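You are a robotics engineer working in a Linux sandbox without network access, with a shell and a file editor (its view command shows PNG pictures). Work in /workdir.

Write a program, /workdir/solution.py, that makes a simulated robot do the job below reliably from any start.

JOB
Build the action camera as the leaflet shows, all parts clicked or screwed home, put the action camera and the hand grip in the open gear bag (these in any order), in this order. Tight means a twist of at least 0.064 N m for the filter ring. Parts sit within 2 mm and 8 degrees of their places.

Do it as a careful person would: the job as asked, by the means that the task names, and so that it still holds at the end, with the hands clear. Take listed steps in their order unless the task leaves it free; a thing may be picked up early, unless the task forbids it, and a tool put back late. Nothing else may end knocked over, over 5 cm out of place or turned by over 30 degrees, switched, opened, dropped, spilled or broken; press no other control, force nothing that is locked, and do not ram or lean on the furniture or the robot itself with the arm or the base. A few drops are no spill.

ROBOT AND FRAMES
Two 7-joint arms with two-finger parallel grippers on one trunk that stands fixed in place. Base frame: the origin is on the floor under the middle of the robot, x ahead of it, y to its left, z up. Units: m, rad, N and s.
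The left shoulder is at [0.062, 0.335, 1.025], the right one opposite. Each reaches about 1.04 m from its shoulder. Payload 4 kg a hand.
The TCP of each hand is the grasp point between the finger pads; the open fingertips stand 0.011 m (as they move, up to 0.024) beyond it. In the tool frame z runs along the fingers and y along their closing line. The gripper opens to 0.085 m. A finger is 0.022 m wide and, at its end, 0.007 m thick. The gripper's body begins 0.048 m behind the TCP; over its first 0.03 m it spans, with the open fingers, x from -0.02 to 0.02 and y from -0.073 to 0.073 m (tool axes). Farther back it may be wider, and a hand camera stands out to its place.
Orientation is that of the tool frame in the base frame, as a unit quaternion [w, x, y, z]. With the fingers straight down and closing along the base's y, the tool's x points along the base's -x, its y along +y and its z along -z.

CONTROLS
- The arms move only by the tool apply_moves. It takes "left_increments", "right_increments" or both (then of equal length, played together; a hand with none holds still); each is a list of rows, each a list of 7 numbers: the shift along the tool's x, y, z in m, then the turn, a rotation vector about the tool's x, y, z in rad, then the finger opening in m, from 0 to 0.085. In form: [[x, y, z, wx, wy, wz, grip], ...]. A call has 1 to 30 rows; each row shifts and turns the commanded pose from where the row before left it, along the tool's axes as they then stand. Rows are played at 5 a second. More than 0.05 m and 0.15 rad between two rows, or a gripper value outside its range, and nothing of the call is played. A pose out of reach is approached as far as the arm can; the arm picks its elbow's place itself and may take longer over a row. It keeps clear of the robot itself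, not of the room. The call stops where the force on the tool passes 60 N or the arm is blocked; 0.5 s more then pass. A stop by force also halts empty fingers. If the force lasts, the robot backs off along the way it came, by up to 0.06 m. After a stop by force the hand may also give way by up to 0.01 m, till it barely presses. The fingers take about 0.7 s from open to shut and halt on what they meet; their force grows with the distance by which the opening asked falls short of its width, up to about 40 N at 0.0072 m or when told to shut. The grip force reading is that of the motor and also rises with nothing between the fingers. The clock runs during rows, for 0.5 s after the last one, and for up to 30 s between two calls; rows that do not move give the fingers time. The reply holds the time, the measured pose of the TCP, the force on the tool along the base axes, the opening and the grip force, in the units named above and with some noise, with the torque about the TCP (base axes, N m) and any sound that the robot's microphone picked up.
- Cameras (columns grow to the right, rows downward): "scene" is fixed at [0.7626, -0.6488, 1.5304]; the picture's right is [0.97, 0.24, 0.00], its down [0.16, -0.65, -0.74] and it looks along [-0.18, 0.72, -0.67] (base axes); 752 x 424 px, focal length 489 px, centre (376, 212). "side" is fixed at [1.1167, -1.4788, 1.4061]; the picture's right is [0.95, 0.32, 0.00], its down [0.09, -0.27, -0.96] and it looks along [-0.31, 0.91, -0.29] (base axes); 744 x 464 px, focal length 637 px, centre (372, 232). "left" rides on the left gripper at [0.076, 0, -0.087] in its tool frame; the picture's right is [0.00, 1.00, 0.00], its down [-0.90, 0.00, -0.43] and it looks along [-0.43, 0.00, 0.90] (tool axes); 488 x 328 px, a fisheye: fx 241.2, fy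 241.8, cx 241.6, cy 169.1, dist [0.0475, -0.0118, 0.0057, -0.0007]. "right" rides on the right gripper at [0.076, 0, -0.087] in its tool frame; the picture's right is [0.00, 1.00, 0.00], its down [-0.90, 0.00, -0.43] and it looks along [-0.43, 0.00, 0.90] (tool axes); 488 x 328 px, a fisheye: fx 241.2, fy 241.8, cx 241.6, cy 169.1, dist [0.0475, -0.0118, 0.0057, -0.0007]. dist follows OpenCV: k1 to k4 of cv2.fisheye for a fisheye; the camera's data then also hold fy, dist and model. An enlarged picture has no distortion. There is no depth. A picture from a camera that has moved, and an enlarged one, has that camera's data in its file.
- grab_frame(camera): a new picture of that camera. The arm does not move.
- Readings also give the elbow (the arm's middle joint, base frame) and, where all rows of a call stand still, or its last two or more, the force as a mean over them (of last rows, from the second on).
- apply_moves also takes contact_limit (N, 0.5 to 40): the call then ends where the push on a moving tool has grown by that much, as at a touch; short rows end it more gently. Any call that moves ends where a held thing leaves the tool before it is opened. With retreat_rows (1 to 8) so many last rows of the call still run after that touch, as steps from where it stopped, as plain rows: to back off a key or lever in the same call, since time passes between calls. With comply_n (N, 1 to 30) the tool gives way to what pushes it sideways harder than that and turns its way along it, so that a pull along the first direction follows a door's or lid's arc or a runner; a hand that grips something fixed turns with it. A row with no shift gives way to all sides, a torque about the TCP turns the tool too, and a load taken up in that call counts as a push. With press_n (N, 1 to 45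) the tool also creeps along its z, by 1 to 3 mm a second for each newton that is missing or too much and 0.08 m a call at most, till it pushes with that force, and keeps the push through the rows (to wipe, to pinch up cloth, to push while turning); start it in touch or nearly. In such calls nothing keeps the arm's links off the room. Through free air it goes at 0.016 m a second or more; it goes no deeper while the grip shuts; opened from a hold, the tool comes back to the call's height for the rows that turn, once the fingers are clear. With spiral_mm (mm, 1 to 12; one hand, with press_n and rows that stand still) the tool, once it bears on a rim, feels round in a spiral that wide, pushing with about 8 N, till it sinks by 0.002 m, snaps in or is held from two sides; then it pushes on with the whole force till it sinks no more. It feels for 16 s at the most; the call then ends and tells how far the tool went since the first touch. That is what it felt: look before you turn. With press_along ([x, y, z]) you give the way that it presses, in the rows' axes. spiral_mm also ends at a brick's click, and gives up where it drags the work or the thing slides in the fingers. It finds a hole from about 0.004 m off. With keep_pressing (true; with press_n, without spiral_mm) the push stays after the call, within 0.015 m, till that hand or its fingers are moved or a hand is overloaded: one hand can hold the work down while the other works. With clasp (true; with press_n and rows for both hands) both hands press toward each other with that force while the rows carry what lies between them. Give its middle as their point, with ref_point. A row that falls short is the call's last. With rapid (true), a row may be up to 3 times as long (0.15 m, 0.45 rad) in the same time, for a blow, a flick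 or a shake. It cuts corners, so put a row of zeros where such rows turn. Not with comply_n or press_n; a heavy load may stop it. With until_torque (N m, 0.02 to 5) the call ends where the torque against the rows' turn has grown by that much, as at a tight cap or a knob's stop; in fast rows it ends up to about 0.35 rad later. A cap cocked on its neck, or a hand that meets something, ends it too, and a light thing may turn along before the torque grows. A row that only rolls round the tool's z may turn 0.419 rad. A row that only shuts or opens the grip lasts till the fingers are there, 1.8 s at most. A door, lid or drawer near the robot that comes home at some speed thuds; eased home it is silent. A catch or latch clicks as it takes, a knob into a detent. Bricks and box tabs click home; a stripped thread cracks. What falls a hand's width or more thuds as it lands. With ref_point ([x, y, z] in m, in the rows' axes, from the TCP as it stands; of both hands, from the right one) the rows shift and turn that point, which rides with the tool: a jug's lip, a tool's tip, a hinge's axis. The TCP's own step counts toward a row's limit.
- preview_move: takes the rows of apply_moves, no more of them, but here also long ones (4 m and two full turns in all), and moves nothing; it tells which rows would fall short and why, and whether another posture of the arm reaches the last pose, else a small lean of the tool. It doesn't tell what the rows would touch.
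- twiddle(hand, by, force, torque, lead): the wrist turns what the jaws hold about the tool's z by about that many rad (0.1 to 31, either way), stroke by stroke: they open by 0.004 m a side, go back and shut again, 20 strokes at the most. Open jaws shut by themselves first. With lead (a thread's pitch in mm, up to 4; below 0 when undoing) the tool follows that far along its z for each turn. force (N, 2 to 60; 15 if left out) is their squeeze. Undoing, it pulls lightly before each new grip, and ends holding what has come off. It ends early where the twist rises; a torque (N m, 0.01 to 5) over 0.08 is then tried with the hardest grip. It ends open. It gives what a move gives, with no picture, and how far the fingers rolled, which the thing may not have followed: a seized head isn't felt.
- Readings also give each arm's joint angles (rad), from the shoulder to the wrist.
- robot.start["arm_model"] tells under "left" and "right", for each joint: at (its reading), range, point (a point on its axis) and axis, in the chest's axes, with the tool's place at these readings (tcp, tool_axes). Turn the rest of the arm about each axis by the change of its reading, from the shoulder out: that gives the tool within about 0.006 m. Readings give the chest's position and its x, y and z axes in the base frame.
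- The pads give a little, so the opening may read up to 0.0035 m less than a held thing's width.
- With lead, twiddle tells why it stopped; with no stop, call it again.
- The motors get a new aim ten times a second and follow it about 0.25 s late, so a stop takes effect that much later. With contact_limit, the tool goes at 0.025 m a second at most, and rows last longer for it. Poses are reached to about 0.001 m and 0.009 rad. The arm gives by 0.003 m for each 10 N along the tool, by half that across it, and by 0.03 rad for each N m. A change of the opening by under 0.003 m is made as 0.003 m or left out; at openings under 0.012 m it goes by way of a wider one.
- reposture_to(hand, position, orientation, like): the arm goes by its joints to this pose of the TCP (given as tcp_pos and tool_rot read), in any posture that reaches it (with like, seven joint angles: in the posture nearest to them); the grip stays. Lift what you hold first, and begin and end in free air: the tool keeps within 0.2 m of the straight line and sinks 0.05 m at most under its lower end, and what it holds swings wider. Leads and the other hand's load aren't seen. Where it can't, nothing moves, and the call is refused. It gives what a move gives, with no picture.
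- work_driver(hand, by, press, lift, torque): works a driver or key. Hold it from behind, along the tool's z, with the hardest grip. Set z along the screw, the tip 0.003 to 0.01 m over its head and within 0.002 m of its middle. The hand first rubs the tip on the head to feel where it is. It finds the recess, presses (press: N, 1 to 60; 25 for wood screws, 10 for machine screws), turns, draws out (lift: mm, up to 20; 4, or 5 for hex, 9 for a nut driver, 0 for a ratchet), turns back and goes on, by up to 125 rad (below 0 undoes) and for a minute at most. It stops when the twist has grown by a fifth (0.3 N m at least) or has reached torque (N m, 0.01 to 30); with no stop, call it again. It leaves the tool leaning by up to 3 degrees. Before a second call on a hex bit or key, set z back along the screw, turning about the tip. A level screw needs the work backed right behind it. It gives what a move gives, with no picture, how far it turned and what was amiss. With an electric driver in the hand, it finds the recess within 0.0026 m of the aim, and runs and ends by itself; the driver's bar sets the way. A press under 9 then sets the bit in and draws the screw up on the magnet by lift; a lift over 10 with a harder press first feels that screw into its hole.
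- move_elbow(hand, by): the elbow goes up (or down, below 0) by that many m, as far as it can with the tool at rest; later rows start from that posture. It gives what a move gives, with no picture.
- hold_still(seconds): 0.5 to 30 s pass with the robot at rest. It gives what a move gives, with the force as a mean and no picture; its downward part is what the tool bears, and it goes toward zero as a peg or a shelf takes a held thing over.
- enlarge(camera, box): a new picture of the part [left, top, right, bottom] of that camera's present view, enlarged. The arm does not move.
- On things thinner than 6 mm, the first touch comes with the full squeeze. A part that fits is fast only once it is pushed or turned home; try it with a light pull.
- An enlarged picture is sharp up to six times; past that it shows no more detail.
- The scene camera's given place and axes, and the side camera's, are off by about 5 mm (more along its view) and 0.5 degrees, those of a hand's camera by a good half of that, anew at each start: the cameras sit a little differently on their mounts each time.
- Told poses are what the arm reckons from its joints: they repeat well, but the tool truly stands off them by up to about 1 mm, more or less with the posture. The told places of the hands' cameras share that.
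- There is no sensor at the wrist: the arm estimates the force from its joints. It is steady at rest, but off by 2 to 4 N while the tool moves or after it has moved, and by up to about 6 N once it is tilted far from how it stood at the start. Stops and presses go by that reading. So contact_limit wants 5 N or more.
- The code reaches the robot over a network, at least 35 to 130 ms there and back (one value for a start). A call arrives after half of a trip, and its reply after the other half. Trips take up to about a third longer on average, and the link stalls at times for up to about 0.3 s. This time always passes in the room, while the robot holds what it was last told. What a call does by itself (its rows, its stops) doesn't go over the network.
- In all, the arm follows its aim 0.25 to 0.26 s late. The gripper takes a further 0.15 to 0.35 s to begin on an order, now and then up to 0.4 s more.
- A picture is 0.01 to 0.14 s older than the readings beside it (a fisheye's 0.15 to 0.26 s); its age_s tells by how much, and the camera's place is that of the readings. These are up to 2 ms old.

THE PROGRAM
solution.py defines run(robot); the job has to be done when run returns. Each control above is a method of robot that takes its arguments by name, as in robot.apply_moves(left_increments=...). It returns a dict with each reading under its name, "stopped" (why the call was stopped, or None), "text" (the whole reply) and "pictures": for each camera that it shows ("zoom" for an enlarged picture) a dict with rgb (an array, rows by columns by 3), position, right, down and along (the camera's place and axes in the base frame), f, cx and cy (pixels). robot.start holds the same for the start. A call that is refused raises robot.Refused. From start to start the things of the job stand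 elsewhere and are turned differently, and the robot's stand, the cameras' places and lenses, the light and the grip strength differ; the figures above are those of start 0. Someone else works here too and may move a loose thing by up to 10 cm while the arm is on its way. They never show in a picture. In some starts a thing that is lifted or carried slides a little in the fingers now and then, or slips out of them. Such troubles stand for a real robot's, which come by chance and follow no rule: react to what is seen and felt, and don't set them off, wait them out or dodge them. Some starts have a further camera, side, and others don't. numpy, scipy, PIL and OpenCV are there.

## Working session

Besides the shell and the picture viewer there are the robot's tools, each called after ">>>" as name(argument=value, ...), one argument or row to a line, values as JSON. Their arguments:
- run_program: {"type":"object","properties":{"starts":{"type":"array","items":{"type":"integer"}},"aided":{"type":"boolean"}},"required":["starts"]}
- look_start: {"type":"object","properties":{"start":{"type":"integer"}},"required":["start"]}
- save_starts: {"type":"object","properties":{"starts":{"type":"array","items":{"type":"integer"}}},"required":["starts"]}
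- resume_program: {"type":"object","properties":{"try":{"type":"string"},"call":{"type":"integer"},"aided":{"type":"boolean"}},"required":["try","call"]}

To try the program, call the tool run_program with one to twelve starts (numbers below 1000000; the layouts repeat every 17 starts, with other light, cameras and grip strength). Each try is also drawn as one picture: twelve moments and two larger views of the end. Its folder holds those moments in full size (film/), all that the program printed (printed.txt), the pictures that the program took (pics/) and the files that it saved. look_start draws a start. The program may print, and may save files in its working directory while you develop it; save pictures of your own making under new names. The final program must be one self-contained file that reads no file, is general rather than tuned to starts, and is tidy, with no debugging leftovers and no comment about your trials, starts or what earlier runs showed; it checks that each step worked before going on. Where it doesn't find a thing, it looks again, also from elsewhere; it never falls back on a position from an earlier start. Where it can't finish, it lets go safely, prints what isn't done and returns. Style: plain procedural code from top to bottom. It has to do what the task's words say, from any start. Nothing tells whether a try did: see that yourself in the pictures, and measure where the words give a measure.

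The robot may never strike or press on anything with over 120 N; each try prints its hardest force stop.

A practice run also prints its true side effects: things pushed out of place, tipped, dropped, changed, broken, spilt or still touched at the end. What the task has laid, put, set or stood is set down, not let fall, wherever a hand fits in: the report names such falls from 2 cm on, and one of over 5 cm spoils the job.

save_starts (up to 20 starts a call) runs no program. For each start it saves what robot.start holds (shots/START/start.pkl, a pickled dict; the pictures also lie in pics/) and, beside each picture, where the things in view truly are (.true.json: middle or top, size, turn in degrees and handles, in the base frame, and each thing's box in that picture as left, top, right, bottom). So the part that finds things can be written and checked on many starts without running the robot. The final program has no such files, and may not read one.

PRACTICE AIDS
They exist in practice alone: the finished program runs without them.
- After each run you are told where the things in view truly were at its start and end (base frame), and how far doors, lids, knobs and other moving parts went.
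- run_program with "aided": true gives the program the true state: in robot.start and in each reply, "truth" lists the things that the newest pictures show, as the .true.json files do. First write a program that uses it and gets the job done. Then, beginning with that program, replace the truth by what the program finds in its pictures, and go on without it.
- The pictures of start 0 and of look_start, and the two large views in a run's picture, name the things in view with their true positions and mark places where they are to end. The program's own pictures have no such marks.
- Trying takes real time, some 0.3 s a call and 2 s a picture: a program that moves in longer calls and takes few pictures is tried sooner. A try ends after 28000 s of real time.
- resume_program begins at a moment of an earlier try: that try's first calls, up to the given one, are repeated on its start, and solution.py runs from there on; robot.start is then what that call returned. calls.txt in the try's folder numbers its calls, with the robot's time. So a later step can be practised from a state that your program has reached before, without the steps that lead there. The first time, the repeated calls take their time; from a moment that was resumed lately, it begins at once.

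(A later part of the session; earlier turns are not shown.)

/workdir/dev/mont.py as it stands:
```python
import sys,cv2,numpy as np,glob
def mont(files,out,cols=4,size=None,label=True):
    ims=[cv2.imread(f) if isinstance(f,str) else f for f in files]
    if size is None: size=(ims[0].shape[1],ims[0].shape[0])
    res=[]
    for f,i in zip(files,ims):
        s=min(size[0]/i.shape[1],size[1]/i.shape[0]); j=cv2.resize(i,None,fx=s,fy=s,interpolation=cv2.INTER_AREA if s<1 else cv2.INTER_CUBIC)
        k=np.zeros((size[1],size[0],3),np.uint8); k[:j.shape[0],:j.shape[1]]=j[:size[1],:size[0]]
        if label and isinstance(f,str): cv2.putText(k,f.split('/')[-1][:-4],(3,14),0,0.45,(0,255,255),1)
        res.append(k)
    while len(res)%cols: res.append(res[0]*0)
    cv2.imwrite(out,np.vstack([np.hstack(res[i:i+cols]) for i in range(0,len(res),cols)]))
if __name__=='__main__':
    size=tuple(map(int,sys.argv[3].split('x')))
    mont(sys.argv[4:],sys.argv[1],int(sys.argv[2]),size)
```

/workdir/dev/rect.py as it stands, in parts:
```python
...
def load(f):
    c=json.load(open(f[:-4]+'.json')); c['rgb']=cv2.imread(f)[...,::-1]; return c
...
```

View /tmp/m.png

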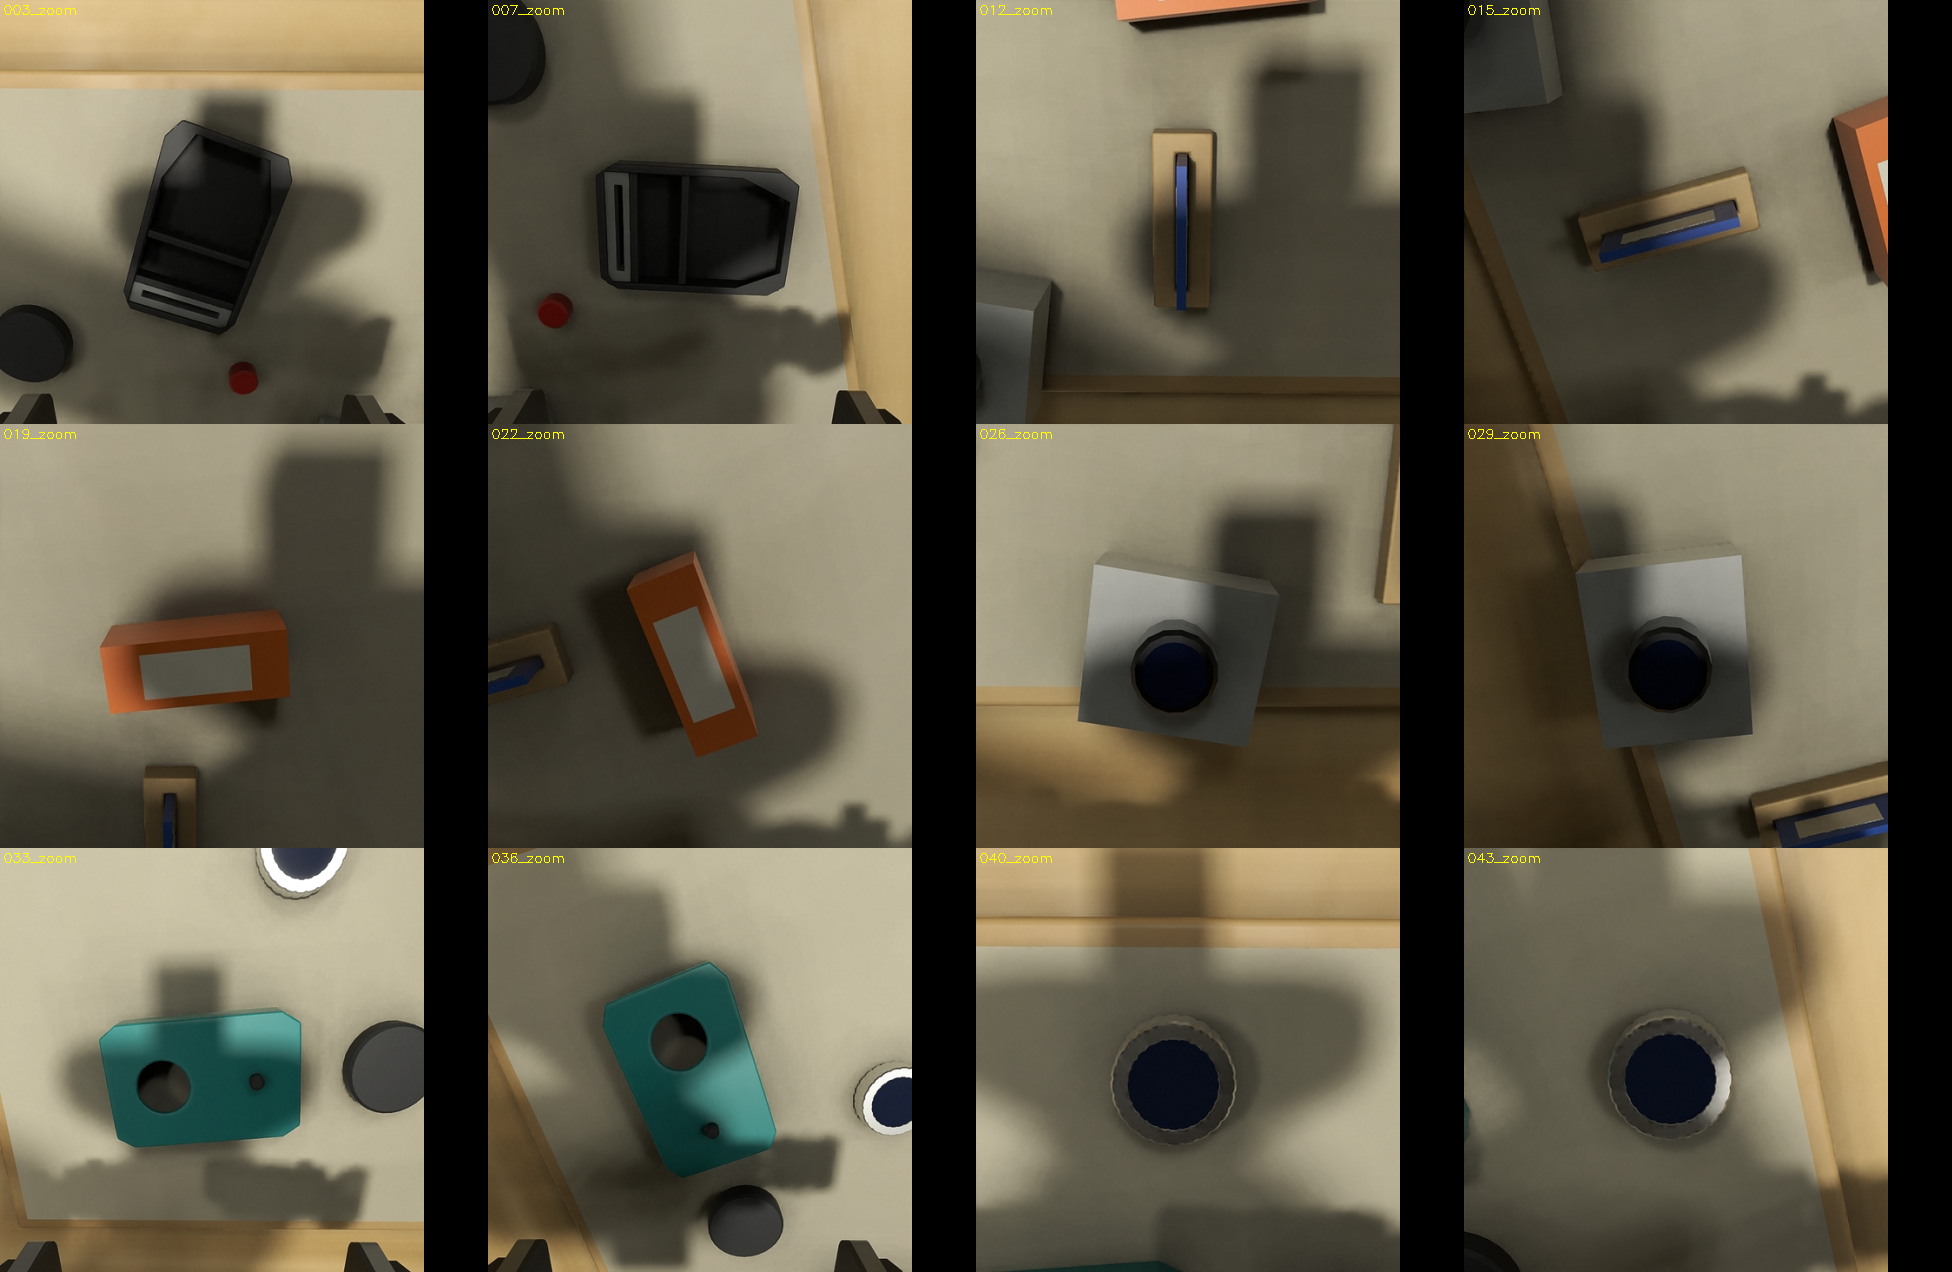

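View /tmp/m2.png

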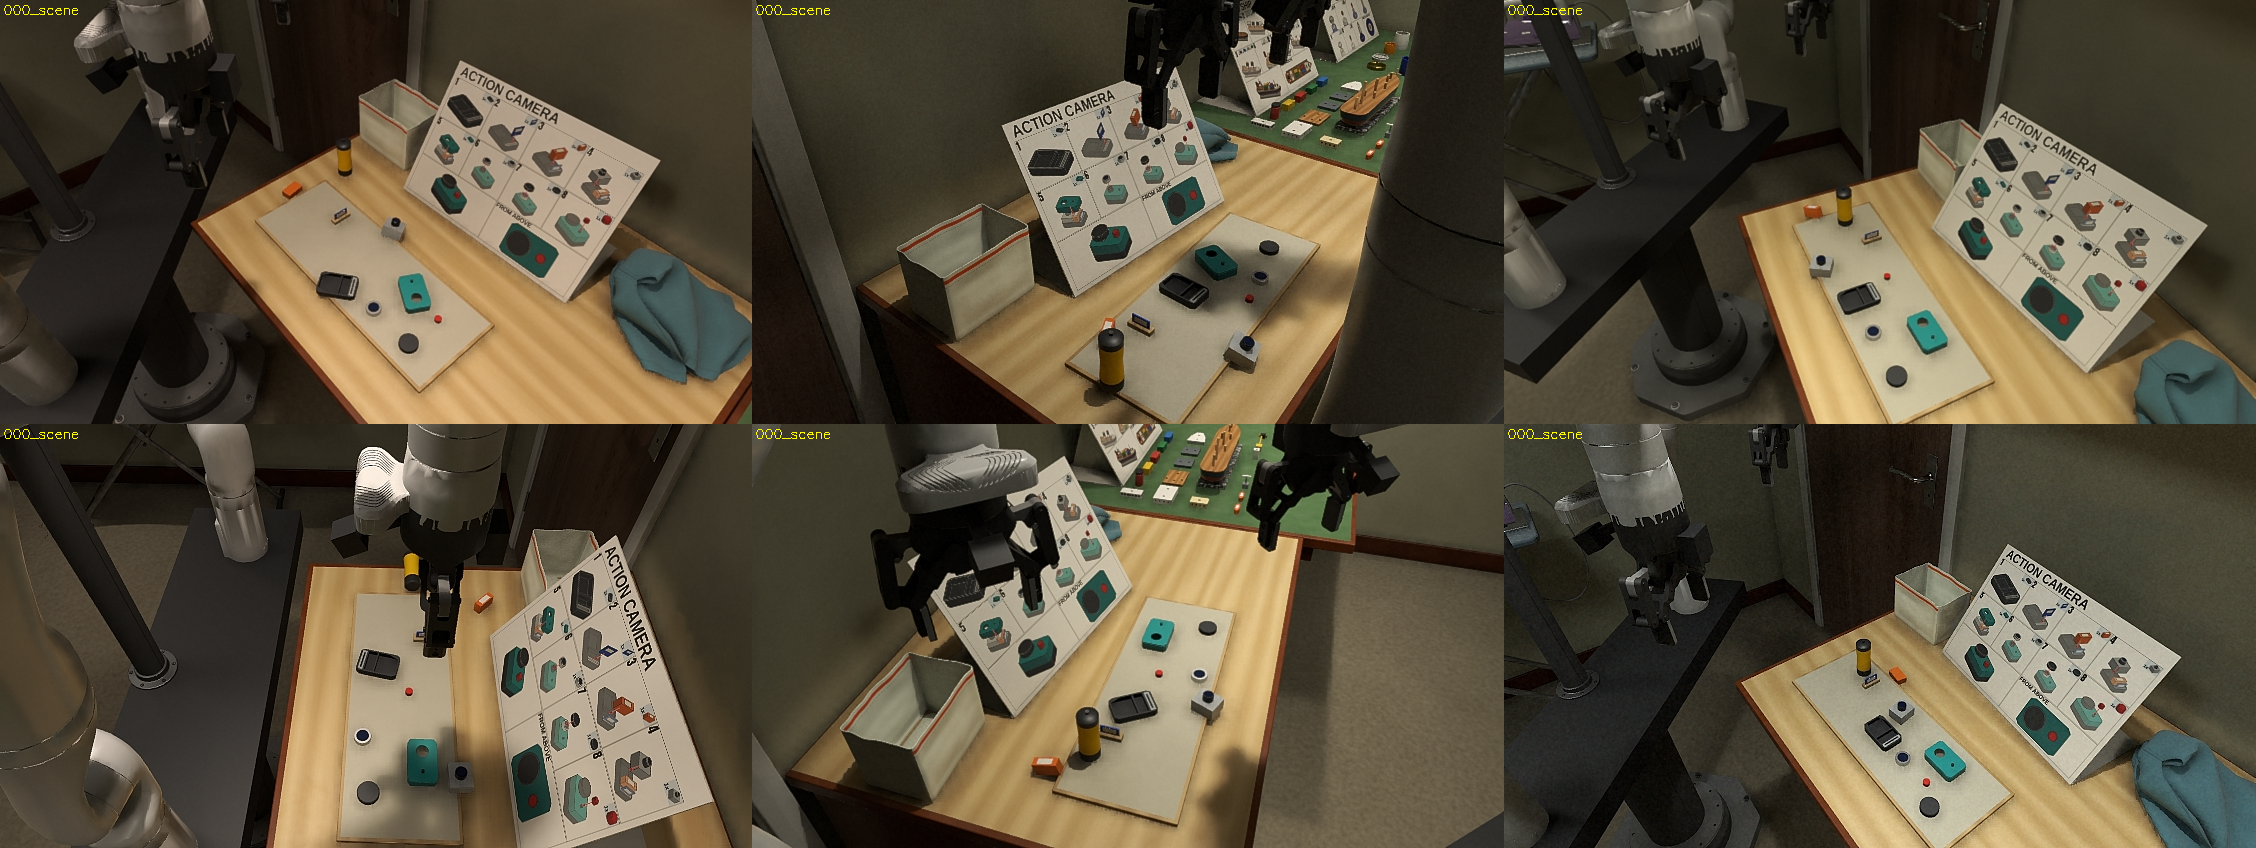

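```bash
cd /workdir; python3 dev/mont.py /tmp/m.png 4 400x400 runs/003_start2/pics/{047,050,054,057}_zoom.png runs/004_start4/pics/{010,031,052,074,095,117,138,159}_zoom.png runs/004_start4/pics/158_zoom.png 2>/dev/null || python3 dev/mont.py /tmp/m.png 4 400x400 runs/003_start2/pics/{047,050,054,057}_zoom.png runs/004_start4/pics/{010,031,052,074,095,117,138,158}_zoom.png; python3 dev/mont.py /tmp/m2.png 3 488x328 runs/004_start4/pics/{000_right,009_right,030_right,051_right,073_right,094_right}.png; for i in $(seq 0 16); do python3 - <<EOF
import json,glob
T={}
for f in glob.glob('/workdir/shots/$i/pics/*.true.json'):
    for t in json.load(open(f))['things']: T[t['name']]=t
print($i,' '.join('%s(%d,%d)'%(n.split()[-1][:4] if 'cap' not in n else n[:4],t['centre'][0]*1000,t['centre'][1]*1000) for n,t in T.items()))
EOF
done
```

```text
0 came(629,-33) card(541,88) batt(531,244) modu(704,6) cove(754,-132) ring(626,-131) lens(691,-196) shut(572,-94) bag(654,350) grip(429,61)
1 came(520,-122) card(506,53) batt(387,132) modu(620,25) cove(663,-130) ring(590,-166) lens(655,-231) shut(707,-180) bag(619,315) grip(498,207)
2 came(362,-54) card(445,80) batt(392,87) modu(476,23) cove(417,-207) ring(340,-175) lens(413,-132) shut(431,-35) bag(710,185) grip(550,129) boar(400,-50) leaf(724,-146)
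3 came(651,-74) card(580,53) batt(465,65) modu(584,-1) cove(732,-127) ring(663,-167) lens(727,-233) shut(568,-93) bag(690,315) grip(423,126) boar(639,-71)
4 came(541,-101) card(541,18) batt(605,81) modu(630,-29) cove(714,-170) ring(626,-202) lens(699,-262) shut(624,-91) bag(654,280) grip(393,-88) boar(601,-106)
5 came(443,-30) card(448,79) batt(475,127) modu(299,32) cove(440,-126) ring(360,-139) lens(388,-228) shut(349,-81) bag(710,185) grip(414,190) boar(407,-52) leaf(657,-135)
6 came(648,-139) card(612,19) batt(460,47) modu(551,-96) cove(788,-166) ring(700,-199) lens(766,-263) shut(678,-68) bag(725,280) grip(537,49) boar(674,-104)
7 came(359,15) card(445,80) batt(566,174) modu(493,-201) cove(435,-175) ring(337,-131) lens(350,-227) shut(415,-40) bag(710,185) grip(423,259) leaf(669,-114) boar(400,-50)
8 came(668,-100) card(612,18) batt(489,52) modu(599,-186) cove(785,-170) ring(706,-173) lens(762,-267) shut(707,-239) bag(725,280) grip(474,-108)
9 came(575,-42) card(541,18) batt(528,128) modu(519,-151) cove(714,-170) ring(588,-180) lens(691,-267) shut(626,-121) bag(654,280) grip(524,60) boar(601,-106)
10 came(446,-54) card(545,80) batt(349,92) modu(575,20) cove(535,-175) ring(475,-162) lens(465,-234) shut(532,-45) bag(810,185) grip(458,221)
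11 came(652,-44) card(606,94) batt(664,130) modu(685,13) cove(779,-93) ring(699,-98) lens(756,-190) shut(747,-142) bag(725,350) grip(584,129)
12 came(575,-159) card(541,18) batt(334,13) modu(689,-70) cove(753,-220) ring(587,-41) lens(691,-267) shut(648,-178) bag(654,280) grip(435,-71)
13 came(652,-55) card(576,53) batt(667,124) modu(520,-78) cove(750,-134) ring(661,-166) lens(726,-231) shut(687,-213) bag(690,315) grip(457,50)
14 came(682,-66) card(576,53) batt(507,206) modu(647,30) cove(750,-134) ring(661,-166) lens(711,-219) shut(620,2) bag(690,315) grip(520,57) boar(636,-71)
15 came(544,-144) card(576,-18) batt(419,-95) modu(677,-116) cove(728,-197) ring(661,-237) lens(746,-299) shut(617,-127) bag(690,244) grip(505,107)
16 came(547,-73) card(576,53) batt(387,-12) modu(670,-6) cove(718,-109) ring(654,-179) lens(726,-231) shut(739,-189) bag(690,315) grip(412,101)
```

View /tmp/m.png

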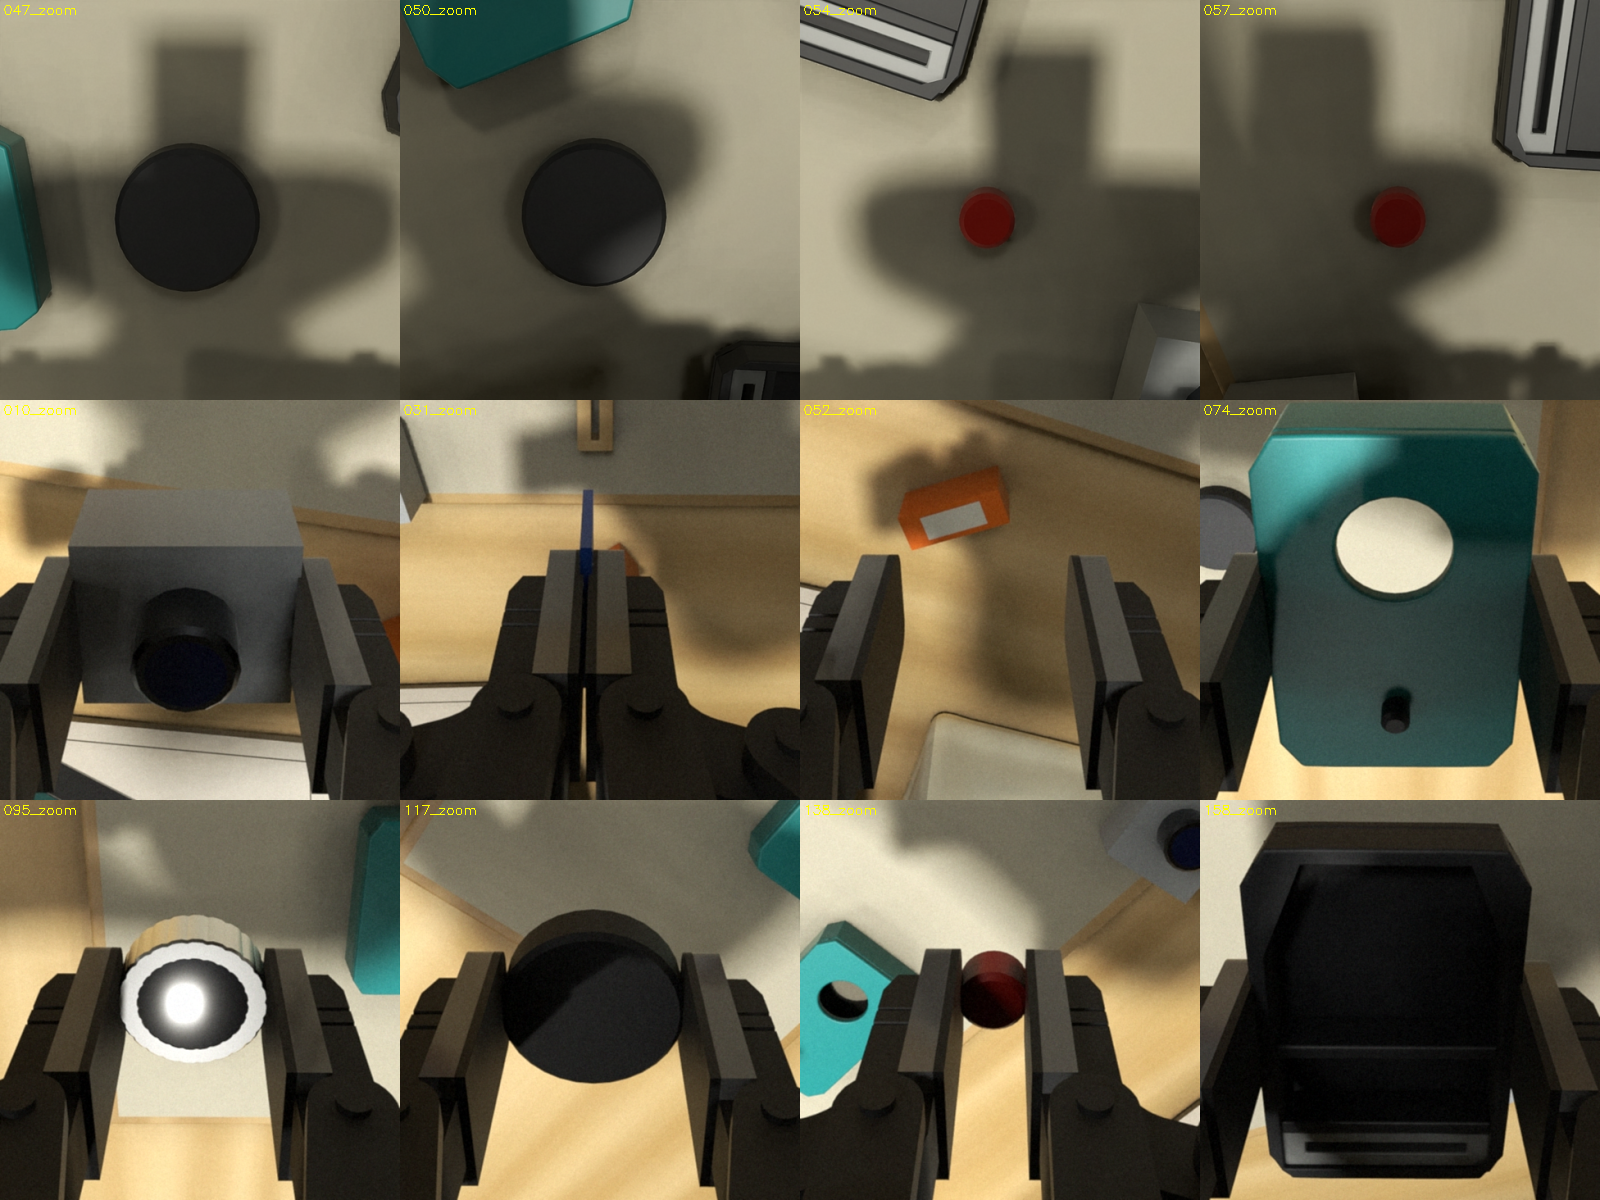

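View /tmp/m2.png

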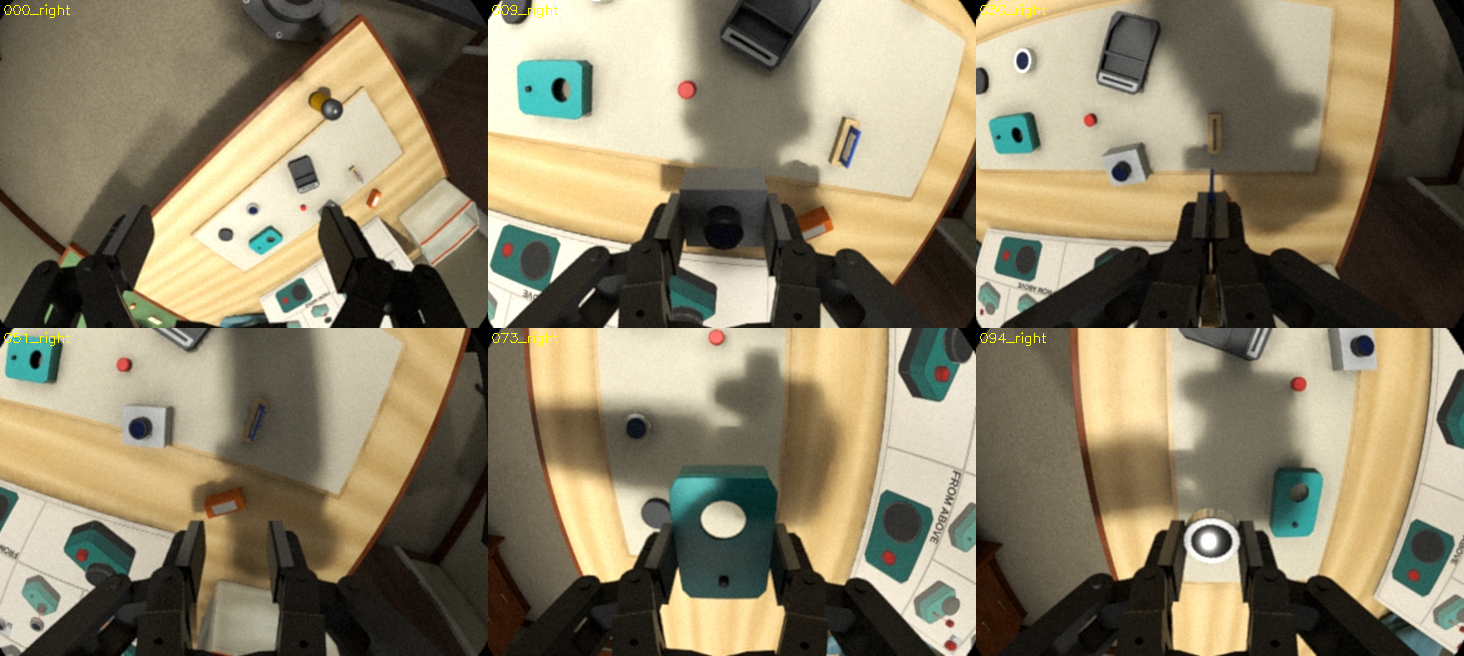

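```bash
mkdir -p /workdir/src && cd /workdir && cat > src/a_geom.py <<'EOF'
import cv2
import numpy as np
from scipy.spatial.transform import Rotation

MM = 0.001
UP = np.array([0.0, 0.0, 1.0])
HANDS = ("left", "right")
SHOULDER = {"left": np.array([0.062, 0.335, 1.025]), "right": np.array([0.062, -0.335, 1.025])}
UPPER_ARM, FOREARM, WRIST = 0.4208, 0.3143, 0.3095
OPEN = 0.085

state = {}


def shift(*xyz):
    pose = np.eye(4)
    pose[:3, 3] = np.ravel(xyz)
    return pose


def turn(*rotvec):
    pose = np.eye(4)
    pose[:3, :3] = cv2.Rodrigues(np.ravel(rotvec).astype(float))[0]
    return pose


def inverse(pose):
    return np.linalg.inv(pose)


def carry(pose, points):
    return points @ pose[:3, :3].T + pose[:3, 3]


def rotvec_of(pose):
    return Rotation.from_matrix(pose[:3, :3]).as_rotvec()


def unit(v):
    return v / np.maximum(np.linalg.norm(v, axis=-1, keepdims=True), 1e-12)


def wrap(angle):
    return (angle + np.pi) % (2 * np.pi) - np.pi


def swing(a, b):
    """Rotation vector of the shortest turn from direction a to direction b."""
    axis = np.cross(a, b)
    return unit(axis) * np.arctan2(np.linalg.norm(axis), a @ b)


def fingers_down(yaw):
    return turn(0, 0, yaw) @ np.diag([-1.0, 1.0, -1.0, 1.0])


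def lean_and_yaw(tool):
    lean = swing(-UP, tool[:3, 2])
    upright = turn(-lean) @ tool
    return lean, np.arctan2(-upright[0, 1], upright[1, 1])


def fingertip(opening):
    """How far the fingertips stand beyond the TCP."""
    return np.sqrt(0.05715**2 - (opening / 2 - 0.0055) ** 2) - 0.033


def posture(hand, tool):
    """Stretch, bearing, wrist bend and wrist roll of the arm with its elbow up."""
    span = tool[:3, 3] - WRIST * tool[:3, 2] - SHOULDER[hand]
    stretch, bearing = np.linalg.norm(span), np.arctan2(span[1], span[0])
    inner = np.arccos(np.clip((stretch**2 + FOREARM**2 - UPPER_ARM**2) / (2 * stretch * FOREARM), -1, 1))
    slope = np.arcsin(span[2] / stretch) - inner
    forearm = np.array([np.cos(slope) * np.cos(bearing), np.cos(slope) * np.sin(bearing), np.sin(slope)])
    x, y, z = forearm @ tool[:3, :3]
    return stretch, bearing, np.arccos(z), np.arctan2(y, x)


def between(hand, start, goal, step=0.04, twist=0.13):
    """Tool poses along a straight line; the wrist rolls the way that avoids its stop."""
    (lean0, yaw0), (lean1, yaw1) = lean_and_yaw(start), lean_and_yaw(goal)
    (_, bearing0, _, roll0), (_, bearing1, _, roll1) = posture(hand, start), posture(hand, goal)
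    guess = roll1 - roll0 + bearing1 - bearing0
    yaw = guess + wrap(yaw1 - yaw0 - guess)
    way = goal[:3, 3] - start[:3, 3]
    count = int(max(np.linalg.norm(way) / step, np.hypot(yaw, np.linalg.norm(lean1 - lean0)) / twist)) + 1
    return [shift(start[:3, 3] + t * way) @ turn(lean0 + t * (lean1 - lean0)) @ fingers_down(yaw0 + t * yaw)
            for t in np.linspace(0, 1, count + 1)[1:]]
EOF
cat > dev/collect.py <<'EOF'

import pickle
REC=[]
def ask(method, **args):
    reply = getattr(state["robot"], method)(**args)
    if "left_tcp_pos" in reply:
        state["reading"] = reply
    return reply
def tcp(hand):
    w, x, y, z = state["reading"][hand + "_tool_rot"]
    return shift(state["reading"][hand + "_tcp_pos"]) @ turn(Rotation.from_quat([x, y, z, w]).as_rotvec())
def rows_through(start, poses, opening):
    rows = []
    for pose in poses:
        step = inverse(start) @ pose
        rows.append([float(v) for v in (*step[:3, 3], *rotvec_of(step), opening)])
        start = pose
    return rows
def go(hand, goal, opening=None):
    if opening is not None: state['open'][hand]=opening
    poses=between(hand,state['aim'][hand],goal)
    rows=rows_through(state['aim'][hand],poses+[goal],state['open'][hand])
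    for i in range(0,len(rows),30):
        r=ask('apply_moves',**{hand+'_increments':rows[i:i+30]})
        if r['stopped']: print('STOP',r['stopped']); break
    state['aim'][hand]=goal
    e=np.linalg.norm(tcp(hand)[:3,3]-goal[:3,3])
    if e>0.003 or r['stopped']:
        print('short',hand,round(e,4),np.round(posture(hand,goal),2),r[hand+'_joint angles']); state['aim'][hand]=tcp(hand)
MOUNT=shift(0.076,0,-0.087)@turn(0,-np.radians(25.5),0)@turn(0,0,np.pi/2)
def fish(P):
    r=np.hypot(P[0],P[1])+1e-12; t=np.arctan2(r,P[2]); td=t*(1+0.0475*t**2-0.0118*t**4+0.0057*t**6-0.0007*t**8)
    return np.array([241.6+241.2*td*P[0]/r,169.1+241.8*td*P[1]/r])
def rec(tag,hand,reply,key):
    pic={k:v for k,v in reply['pictures'][key].items() if k!='rgb'}
    rd=state['reading']
    REC.append(dict(tag=tag,hand=hand,key=key,pic=pic,truth=reply.get('truth'),reading={k:v for k,v in rd.items() if k.startswith(('left_','right_'))},aim=dict(state['aim']),open=dict(state['open'])))
    for t in reply.get('truth') or []: state['T'][t['name']]=t
def zoom(tag,hand,P,half):
    c=carry(inverse(tcp(hand)@MOUNT),np.array(P,float)); u=fish(c); s=int(np.clip(245*half/np.linalg.norm(c),41,160))
    u=np.clip(u,s,[488-s,328-s]).astype(int)
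    rec(tag,hand,ask('enlarge',camera=hand,box=[int(u[0]-s),int(u[1]-s),int(u[0]+s),int(u[1]+s)]),'zoom')
def view(hand,target,dist,roll,lean_out,side=0.0,off=0.24):
    d=np.array(target)-SHOULDER[hand]; b=np.arctan2(d[1],d[0])
    while True:
        R=turn(0,0,b)@turn(side,-lean_out,0)@fingers_down(np.pi+roll)
        T=shift(target)@R@shift(-(np.array([0.076,0,-0.087])+dist*np.array([-np.sin(off),0,np.cos(off)])))
        if posture(hand,T)[0]<0.715 or lean_out>0.8: return T
        lean_out+=0.05
def park(hand):
    s=1 if hand=='left' else -1
    go(hand,shift(0.33,0.40*s,1.10)@fingers_down(np.pi+0.24*s))
def run(robot):
    state.update(robot=robot,reading=robot.start,T={t['name']:t for t in robot.start['truth']})
    state['aim']={h:tcp(h) for h in HANDS}; state['open']={h:OPEN for h in HANDS}
    rng=np.random.default_rng(int(abs(robot.start['left_tcp_pos'][0])*1e4))
    for h in HANDS: park(h)
    rec('scene',None,ask('grab_frame',camera='scene'),'scene')
    T=state['T']
    for hand in HANDS:
        s=1 if hand=='left' else -1
        for i,(tg,dist,lean) in enumerate([((0.42,0.13*s,0.76),0.40,0.24),((0.68,0.22 if s>0 else -0.13,0.76),0.43,0.55)]):
            go(hand,view(hand,tg,dist,0,lean),OPEN)
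            rec('wide%d'%i,hand,ask('grab_frame',camera=hand),hand)
            rec('tile%d'%i,hand,ask('enlarge',camera=hand,box=[112,0,372,260]),'zoom')
        c=np.array(T['action camera']['centre'])
        go(hand,view(hand,c,0.33,1.2*s,0.0,off=0.6))
        for w in (0.085,0.06,0.035,0.012):
            go(hand,state['aim'][hand],w); ask('hold_still',seconds=0.8)
            zoom('pads',hand,carry(tcp(hand),np.array([0,0,0.0])),max(w/2+0.022,0.03))
        go(hand,state['aim'][hand],OPEN)
        for roll in (-2.0,-0.7,0.7,2.0):
            go(hand,view(hand,c,0.23,roll,0.0,off=0.3)); zoom('orbit',hand,c,0.06)
        go(hand,shift(0,0,0.1)@state['aim'][hand])
        for name,t in list(T.items()):
            if 'size' not in t or name in('leaflet','work board') or 'board' in name or 'leaf' in name: continue
            c=np.array(t['centre'])
            if min(HANDS,key=lambda h:np.linalg.norm(c-SHOULDER[h]))!=hand: continue
            half=max(t['size'])/2+0.022; roll=rng.uniform(-2,2)
            g=np.array(T['hand grip']['centre']); near=np.linalg.norm(g[:2]-c[:2])<0.15
            go(hand,view(hand,c,0.26 if near else 0.23,roll,0.0,side=rng.choice([-0.3,0.3]))); zoom('far '+name,hand,c,half)
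            hi=state['aim'][hand]
            go(hand,view(hand,c,0.26 if near else 0.185,roll,0.0,off=0.44)); zoom('near '+name,hand,c,half)
            go(hand,hi)
        if hand=='left':
            c=np.array(T['open gear bag']['centre']); c[2]=0.85
            for side in(-0.25,0.25):
                go(hand,view(hand,c,0.30,0,0.6,side=side)); zoom('bag',hand,c,0.13)
        p=state['aim'][hand]; go(hand,shift(0.4-p[0,3],0,1.05-p[2,3])@p) if p[2,3]>1 else go(hand,shift(0,0,1.0-p[2,3])@p)
        park(hand)
    pickle.dump((REC,T),open('rec.pkl','wb'))
    print(len(REC),'pictures',state['reading']['time'])
EOF
cat src/a_geom.py dev/collect.py > solution.py; python3 -c "
import solution as s, numpy as np
print(s.MOUNT.round(4))
for h,p in (('left',[0.3517,0.1336,1.1642]),('right',[0.3436,-0.1522,1.1728])): print(s.posture(h,s.shift(p)@s.fingers_down(0)))
print(s.posture('right',s.shift(0.6,-0.335,0.8)@s.fingers_down(np.pi+0.5)))
"
```

```text
[[ 0.     -0.9026 -0.4305  0.076 ]
 [ 1.      0.      0.      0.    ]
 [ 0.     -0.4305  0.9026 -0.087 ]
 [ 0.      0.      0.      1.    ]]
(np.float64(0.5708062193073934), np.float64(-0.6074985213369737), np.float64(1.665753364147052), np.float64(-2.5340941322528194))
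(np.float64(0.5673074034419082), np.float64(0.5757758500021513), np.float64(1.6893181456449475), np.float64(2.5658168035876416))
(np.float64(0.5445954920856397), np.float64(0.0), np.float64(0.8472631643733851), np.float64(0.4999999999999999))
```

>>> run_program(
  starts=[17],
  aided=true,
)

```text
start 17: the program ran to its end; ended at 159 s after 114 calls; force stops 0; side effects: none; picture: runs/012_start17/film.png
truly, at the start (base frame, m): action camera middle [0.629, -0.033, 0.756], turned 123.0 degrees; memory card middle [0.541, 0.088, 0.761], turned -45.0 degrees; camera battery middle [0.531, 0.244, 0.752], turned 129.0 degrees; lens module middle [0.704, 0.006, 0.766], turned -73.0 degrees; front cover middle [0.754, -0.132, 0.76], turned 141.0 degrees; filter ring middle [0.626, -0.131, 0.754], turned -45.0 degrees; lens cap middle [0.691, -0.196, 0.754], turned -45.0 degrees; shutter cap middle [0.572, -0.094, 0.753], turned -160.0 degrees; open gear bag middle [0.654, 0.35, 0.794]; hand grip middle [0.429, 0.061, 0.798], turned 2.0 degrees
truly, at the end (base frame, m): action camera middle [0.629, -0.033, 0.756], turned 123.0 degrees; memory card middle [0.541, 0.088, 0.761], turned -45.0 degrees; camera battery middle [0.531, 0.244, 0.752], turned 129.0 degrees; lens module middle [0.704, 0.006, 0.766], turned -73.0 degrees; front cover middle [0.754, -0.132, 0.76], turned 141.0 degrees; filter ring middle [0.626, -0.131, 0.754], turned -45.0 degrees; lens cap middle [0.691, -0.196, 0.754], turned -45.0 degrees; shutter cap middle [0.572, -0.094, 0.753], turned -160.0 degrees; open gear bag middle [0.654, 0.35, 0.794]; hand grip middle [0.429, 0.061, 0.798], turned 2.0 degrees; cabin door lever middle [0.608, 0.695, 1.021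], turned to -0.0 degrees (shut 0.0, open 40.0)
truly, parts that move: cabin door lever turns from 0 (shut) to 40 (open) degrees: -0 at the start, -0 to -0 on the way, -0 at the end
45 pictures 158.7
```

```bash
cd /workdir; ls runs/012_start17; python3 dev/mont.py /tmp/m.png 7 280x280 $(ls runs/012_start17/pics/*.png | grep -v 000_ )
```

```text
calls.txt
film
film.png
pics
printed.txt
rec.pkl
solution.py
```

View /tmp/m.png

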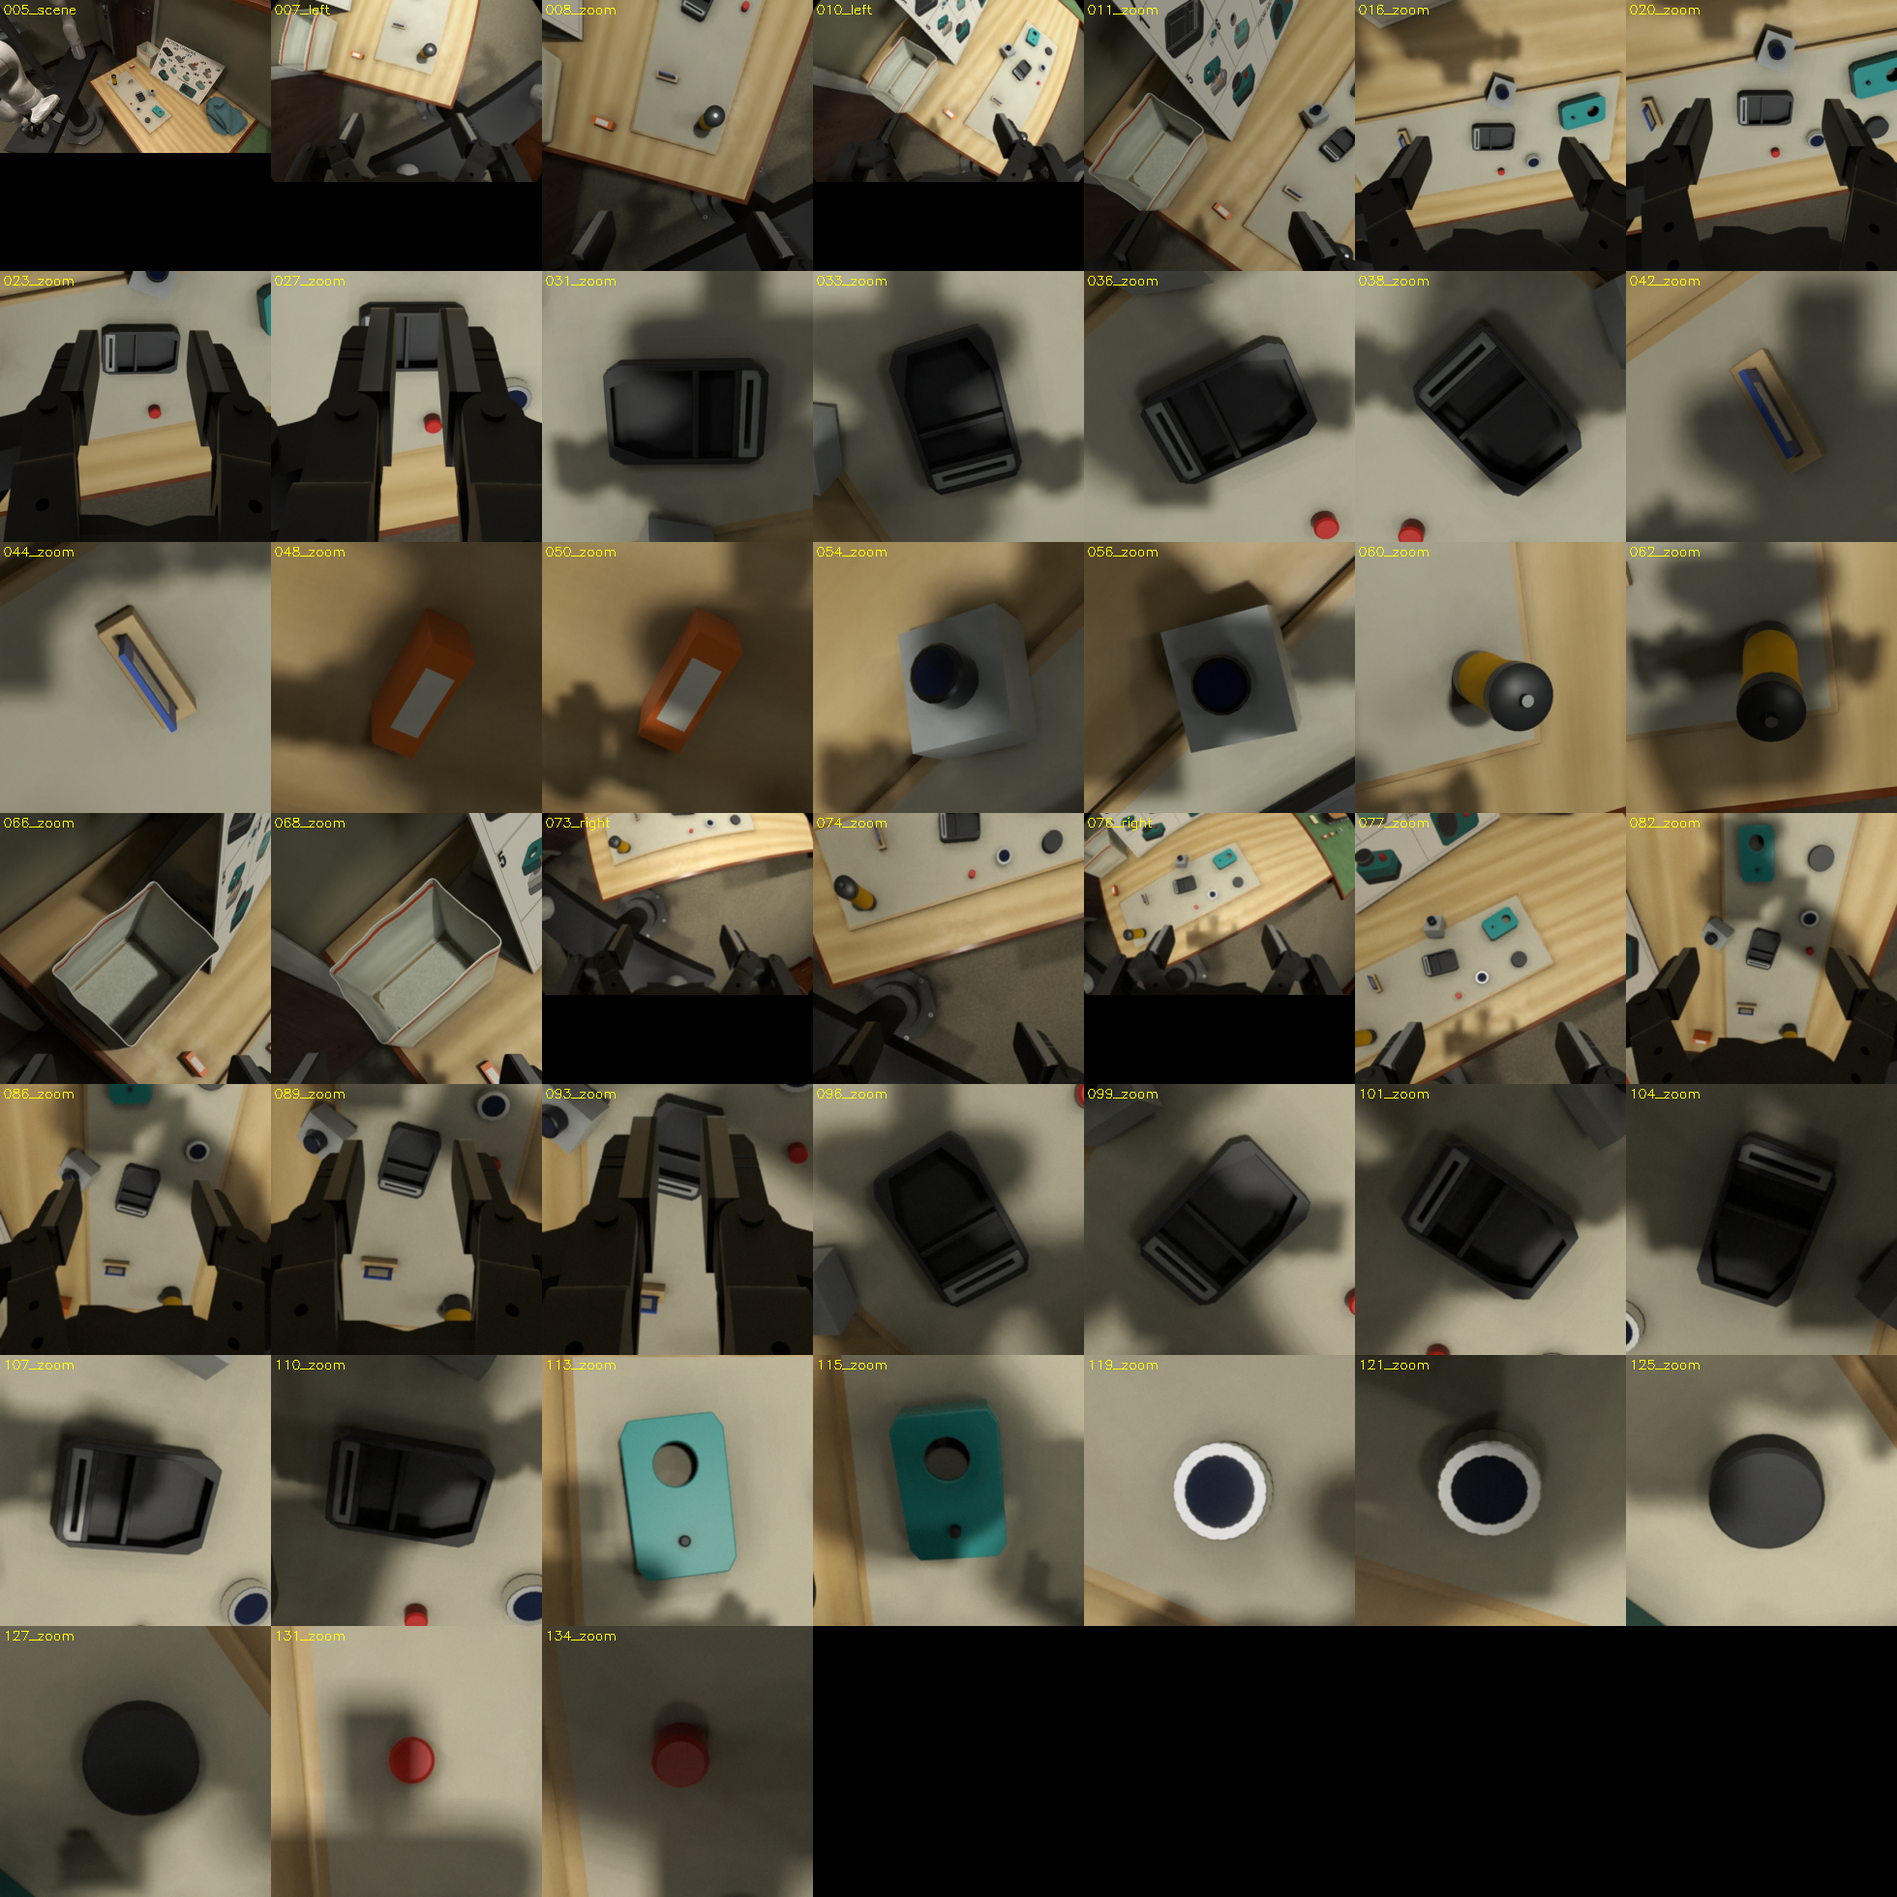

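```bash
cd /workdir; python3 - <<'EOF'
s=open('dev/collect.py').read()
s=s.replace("""        go(hand,view(hand,c,0.33,1.2*s,0.0,off=0.6))
""","""        B=shift(T['open gear bag']['centre'][:2]+[0.75])@turn(0,0,np.radians(T['memory card']['yaw']))@shift(-0.31,-0.235,0)
        spots=carry(B,np.array([[x,y,0] for x in(-0.04,0,0.04) for y in np.arange(-0.2,0.21,0.02)]))
        spots=[q for q in spots if np.linalg.norm(q-SHOULDER[hand])<0.75]
        q=max(spots,key=lambda q:min(np.linalg.norm(q[:2]-t['centre'][:2]) for n,t in T.items() if 'board' not in n))
        go(hand,view(hand,q,0.29,0.0,0.0,off=0.6))
""")
s=s.replace("""            go(hand,hi)
""","""            go(hand,hi)
            if name=='memory card':
                d=c-SHOULDER[hand]; r0=wrap(np.radians(t['yaw'])-np.arctan2(d[1],d[0])+np.pi/2); r0=r0 if abs(r0)<np.pi/2 else wrap(r0+np.pi)
                if abs(r0)<0.9:
                    pass
                for r1 in (r0-np.pi/2,r0+np.pi/2):
                    go(hand,view(hand,c,0.27,np.clip(r1,-2.2,2.2),0.0,off=0.5)); zoom('face '+name,hand,c,half)
""")
open('dev/collect.py','w').write(s)
import json
for i in range(17):
    T={t['name']:t for f in ('scene','left','right','side') for t in json.load(open(f'shots/{i}/pics/000_{f}.true.json'))['things']}
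    print(i,T['memory card']['yaw'],[ (n,t.get('yaw'),t.get('size'),t.get('corners')) for n,t in T.items() if 'leaf' in n or 'board' in n])
EOF
cat src/a_geom.py dev/collect.py > solution.py
```

```text
0 -45.0 []
1 -45.0 []
2 -90.0 [('small work board', -90.0, [0.5, 0.19, 0.018], None), ('camera leaflet', -88.0, [0.42, 0.193, 0.265], None)]
3 -46.0 [('small work board', -46.0, [0.5, 0.19, 0.018], None)]
4 -45.0 [('small work board', -45.0, [0.5, 0.19, 0.018], None)]
5 -88.0 [('small work board', -88.0, [0.5, 0.19, 0.018], None), ('camera leaflet', -95.0, [0.42, 0.193, 0.265], None)]
6 -44.0 [('small work board', -44.0, [0.5, 0.19, 0.018], None)]
7 -90.0 [('camera leaflet', -90.0, [0.42, 0.193, 0.265], None), ('small work board', -90.0, [0.5, 0.19, 0.018], None)]
8 -45.0 []
9 -45.0 [('small work board', -45.0, [0.5, 0.19, 0.018], None)]
10 -90.0 []
11 -45.0 []
12 -45.0 []
13 -45.0 []
14 -45.0 [('small work board', -45.0, [0.5, 0.19, 0.018], None)]
15 -45.0 []
16 -45.0 []
```

```bash
cd /workdir; sed -i 's/@shift(-0.31,-0.235,0)/@shift(0.235,-0.31,0)/; s/\[\[x,y,0\] for x in(-0.04,0,0.04)/[[y,x,0] for x in(-0.04,0,0.04)/' dev/collect.py; cat src/a_geom.py dev/collect.py > solution.py
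```

```text
(no output)
```

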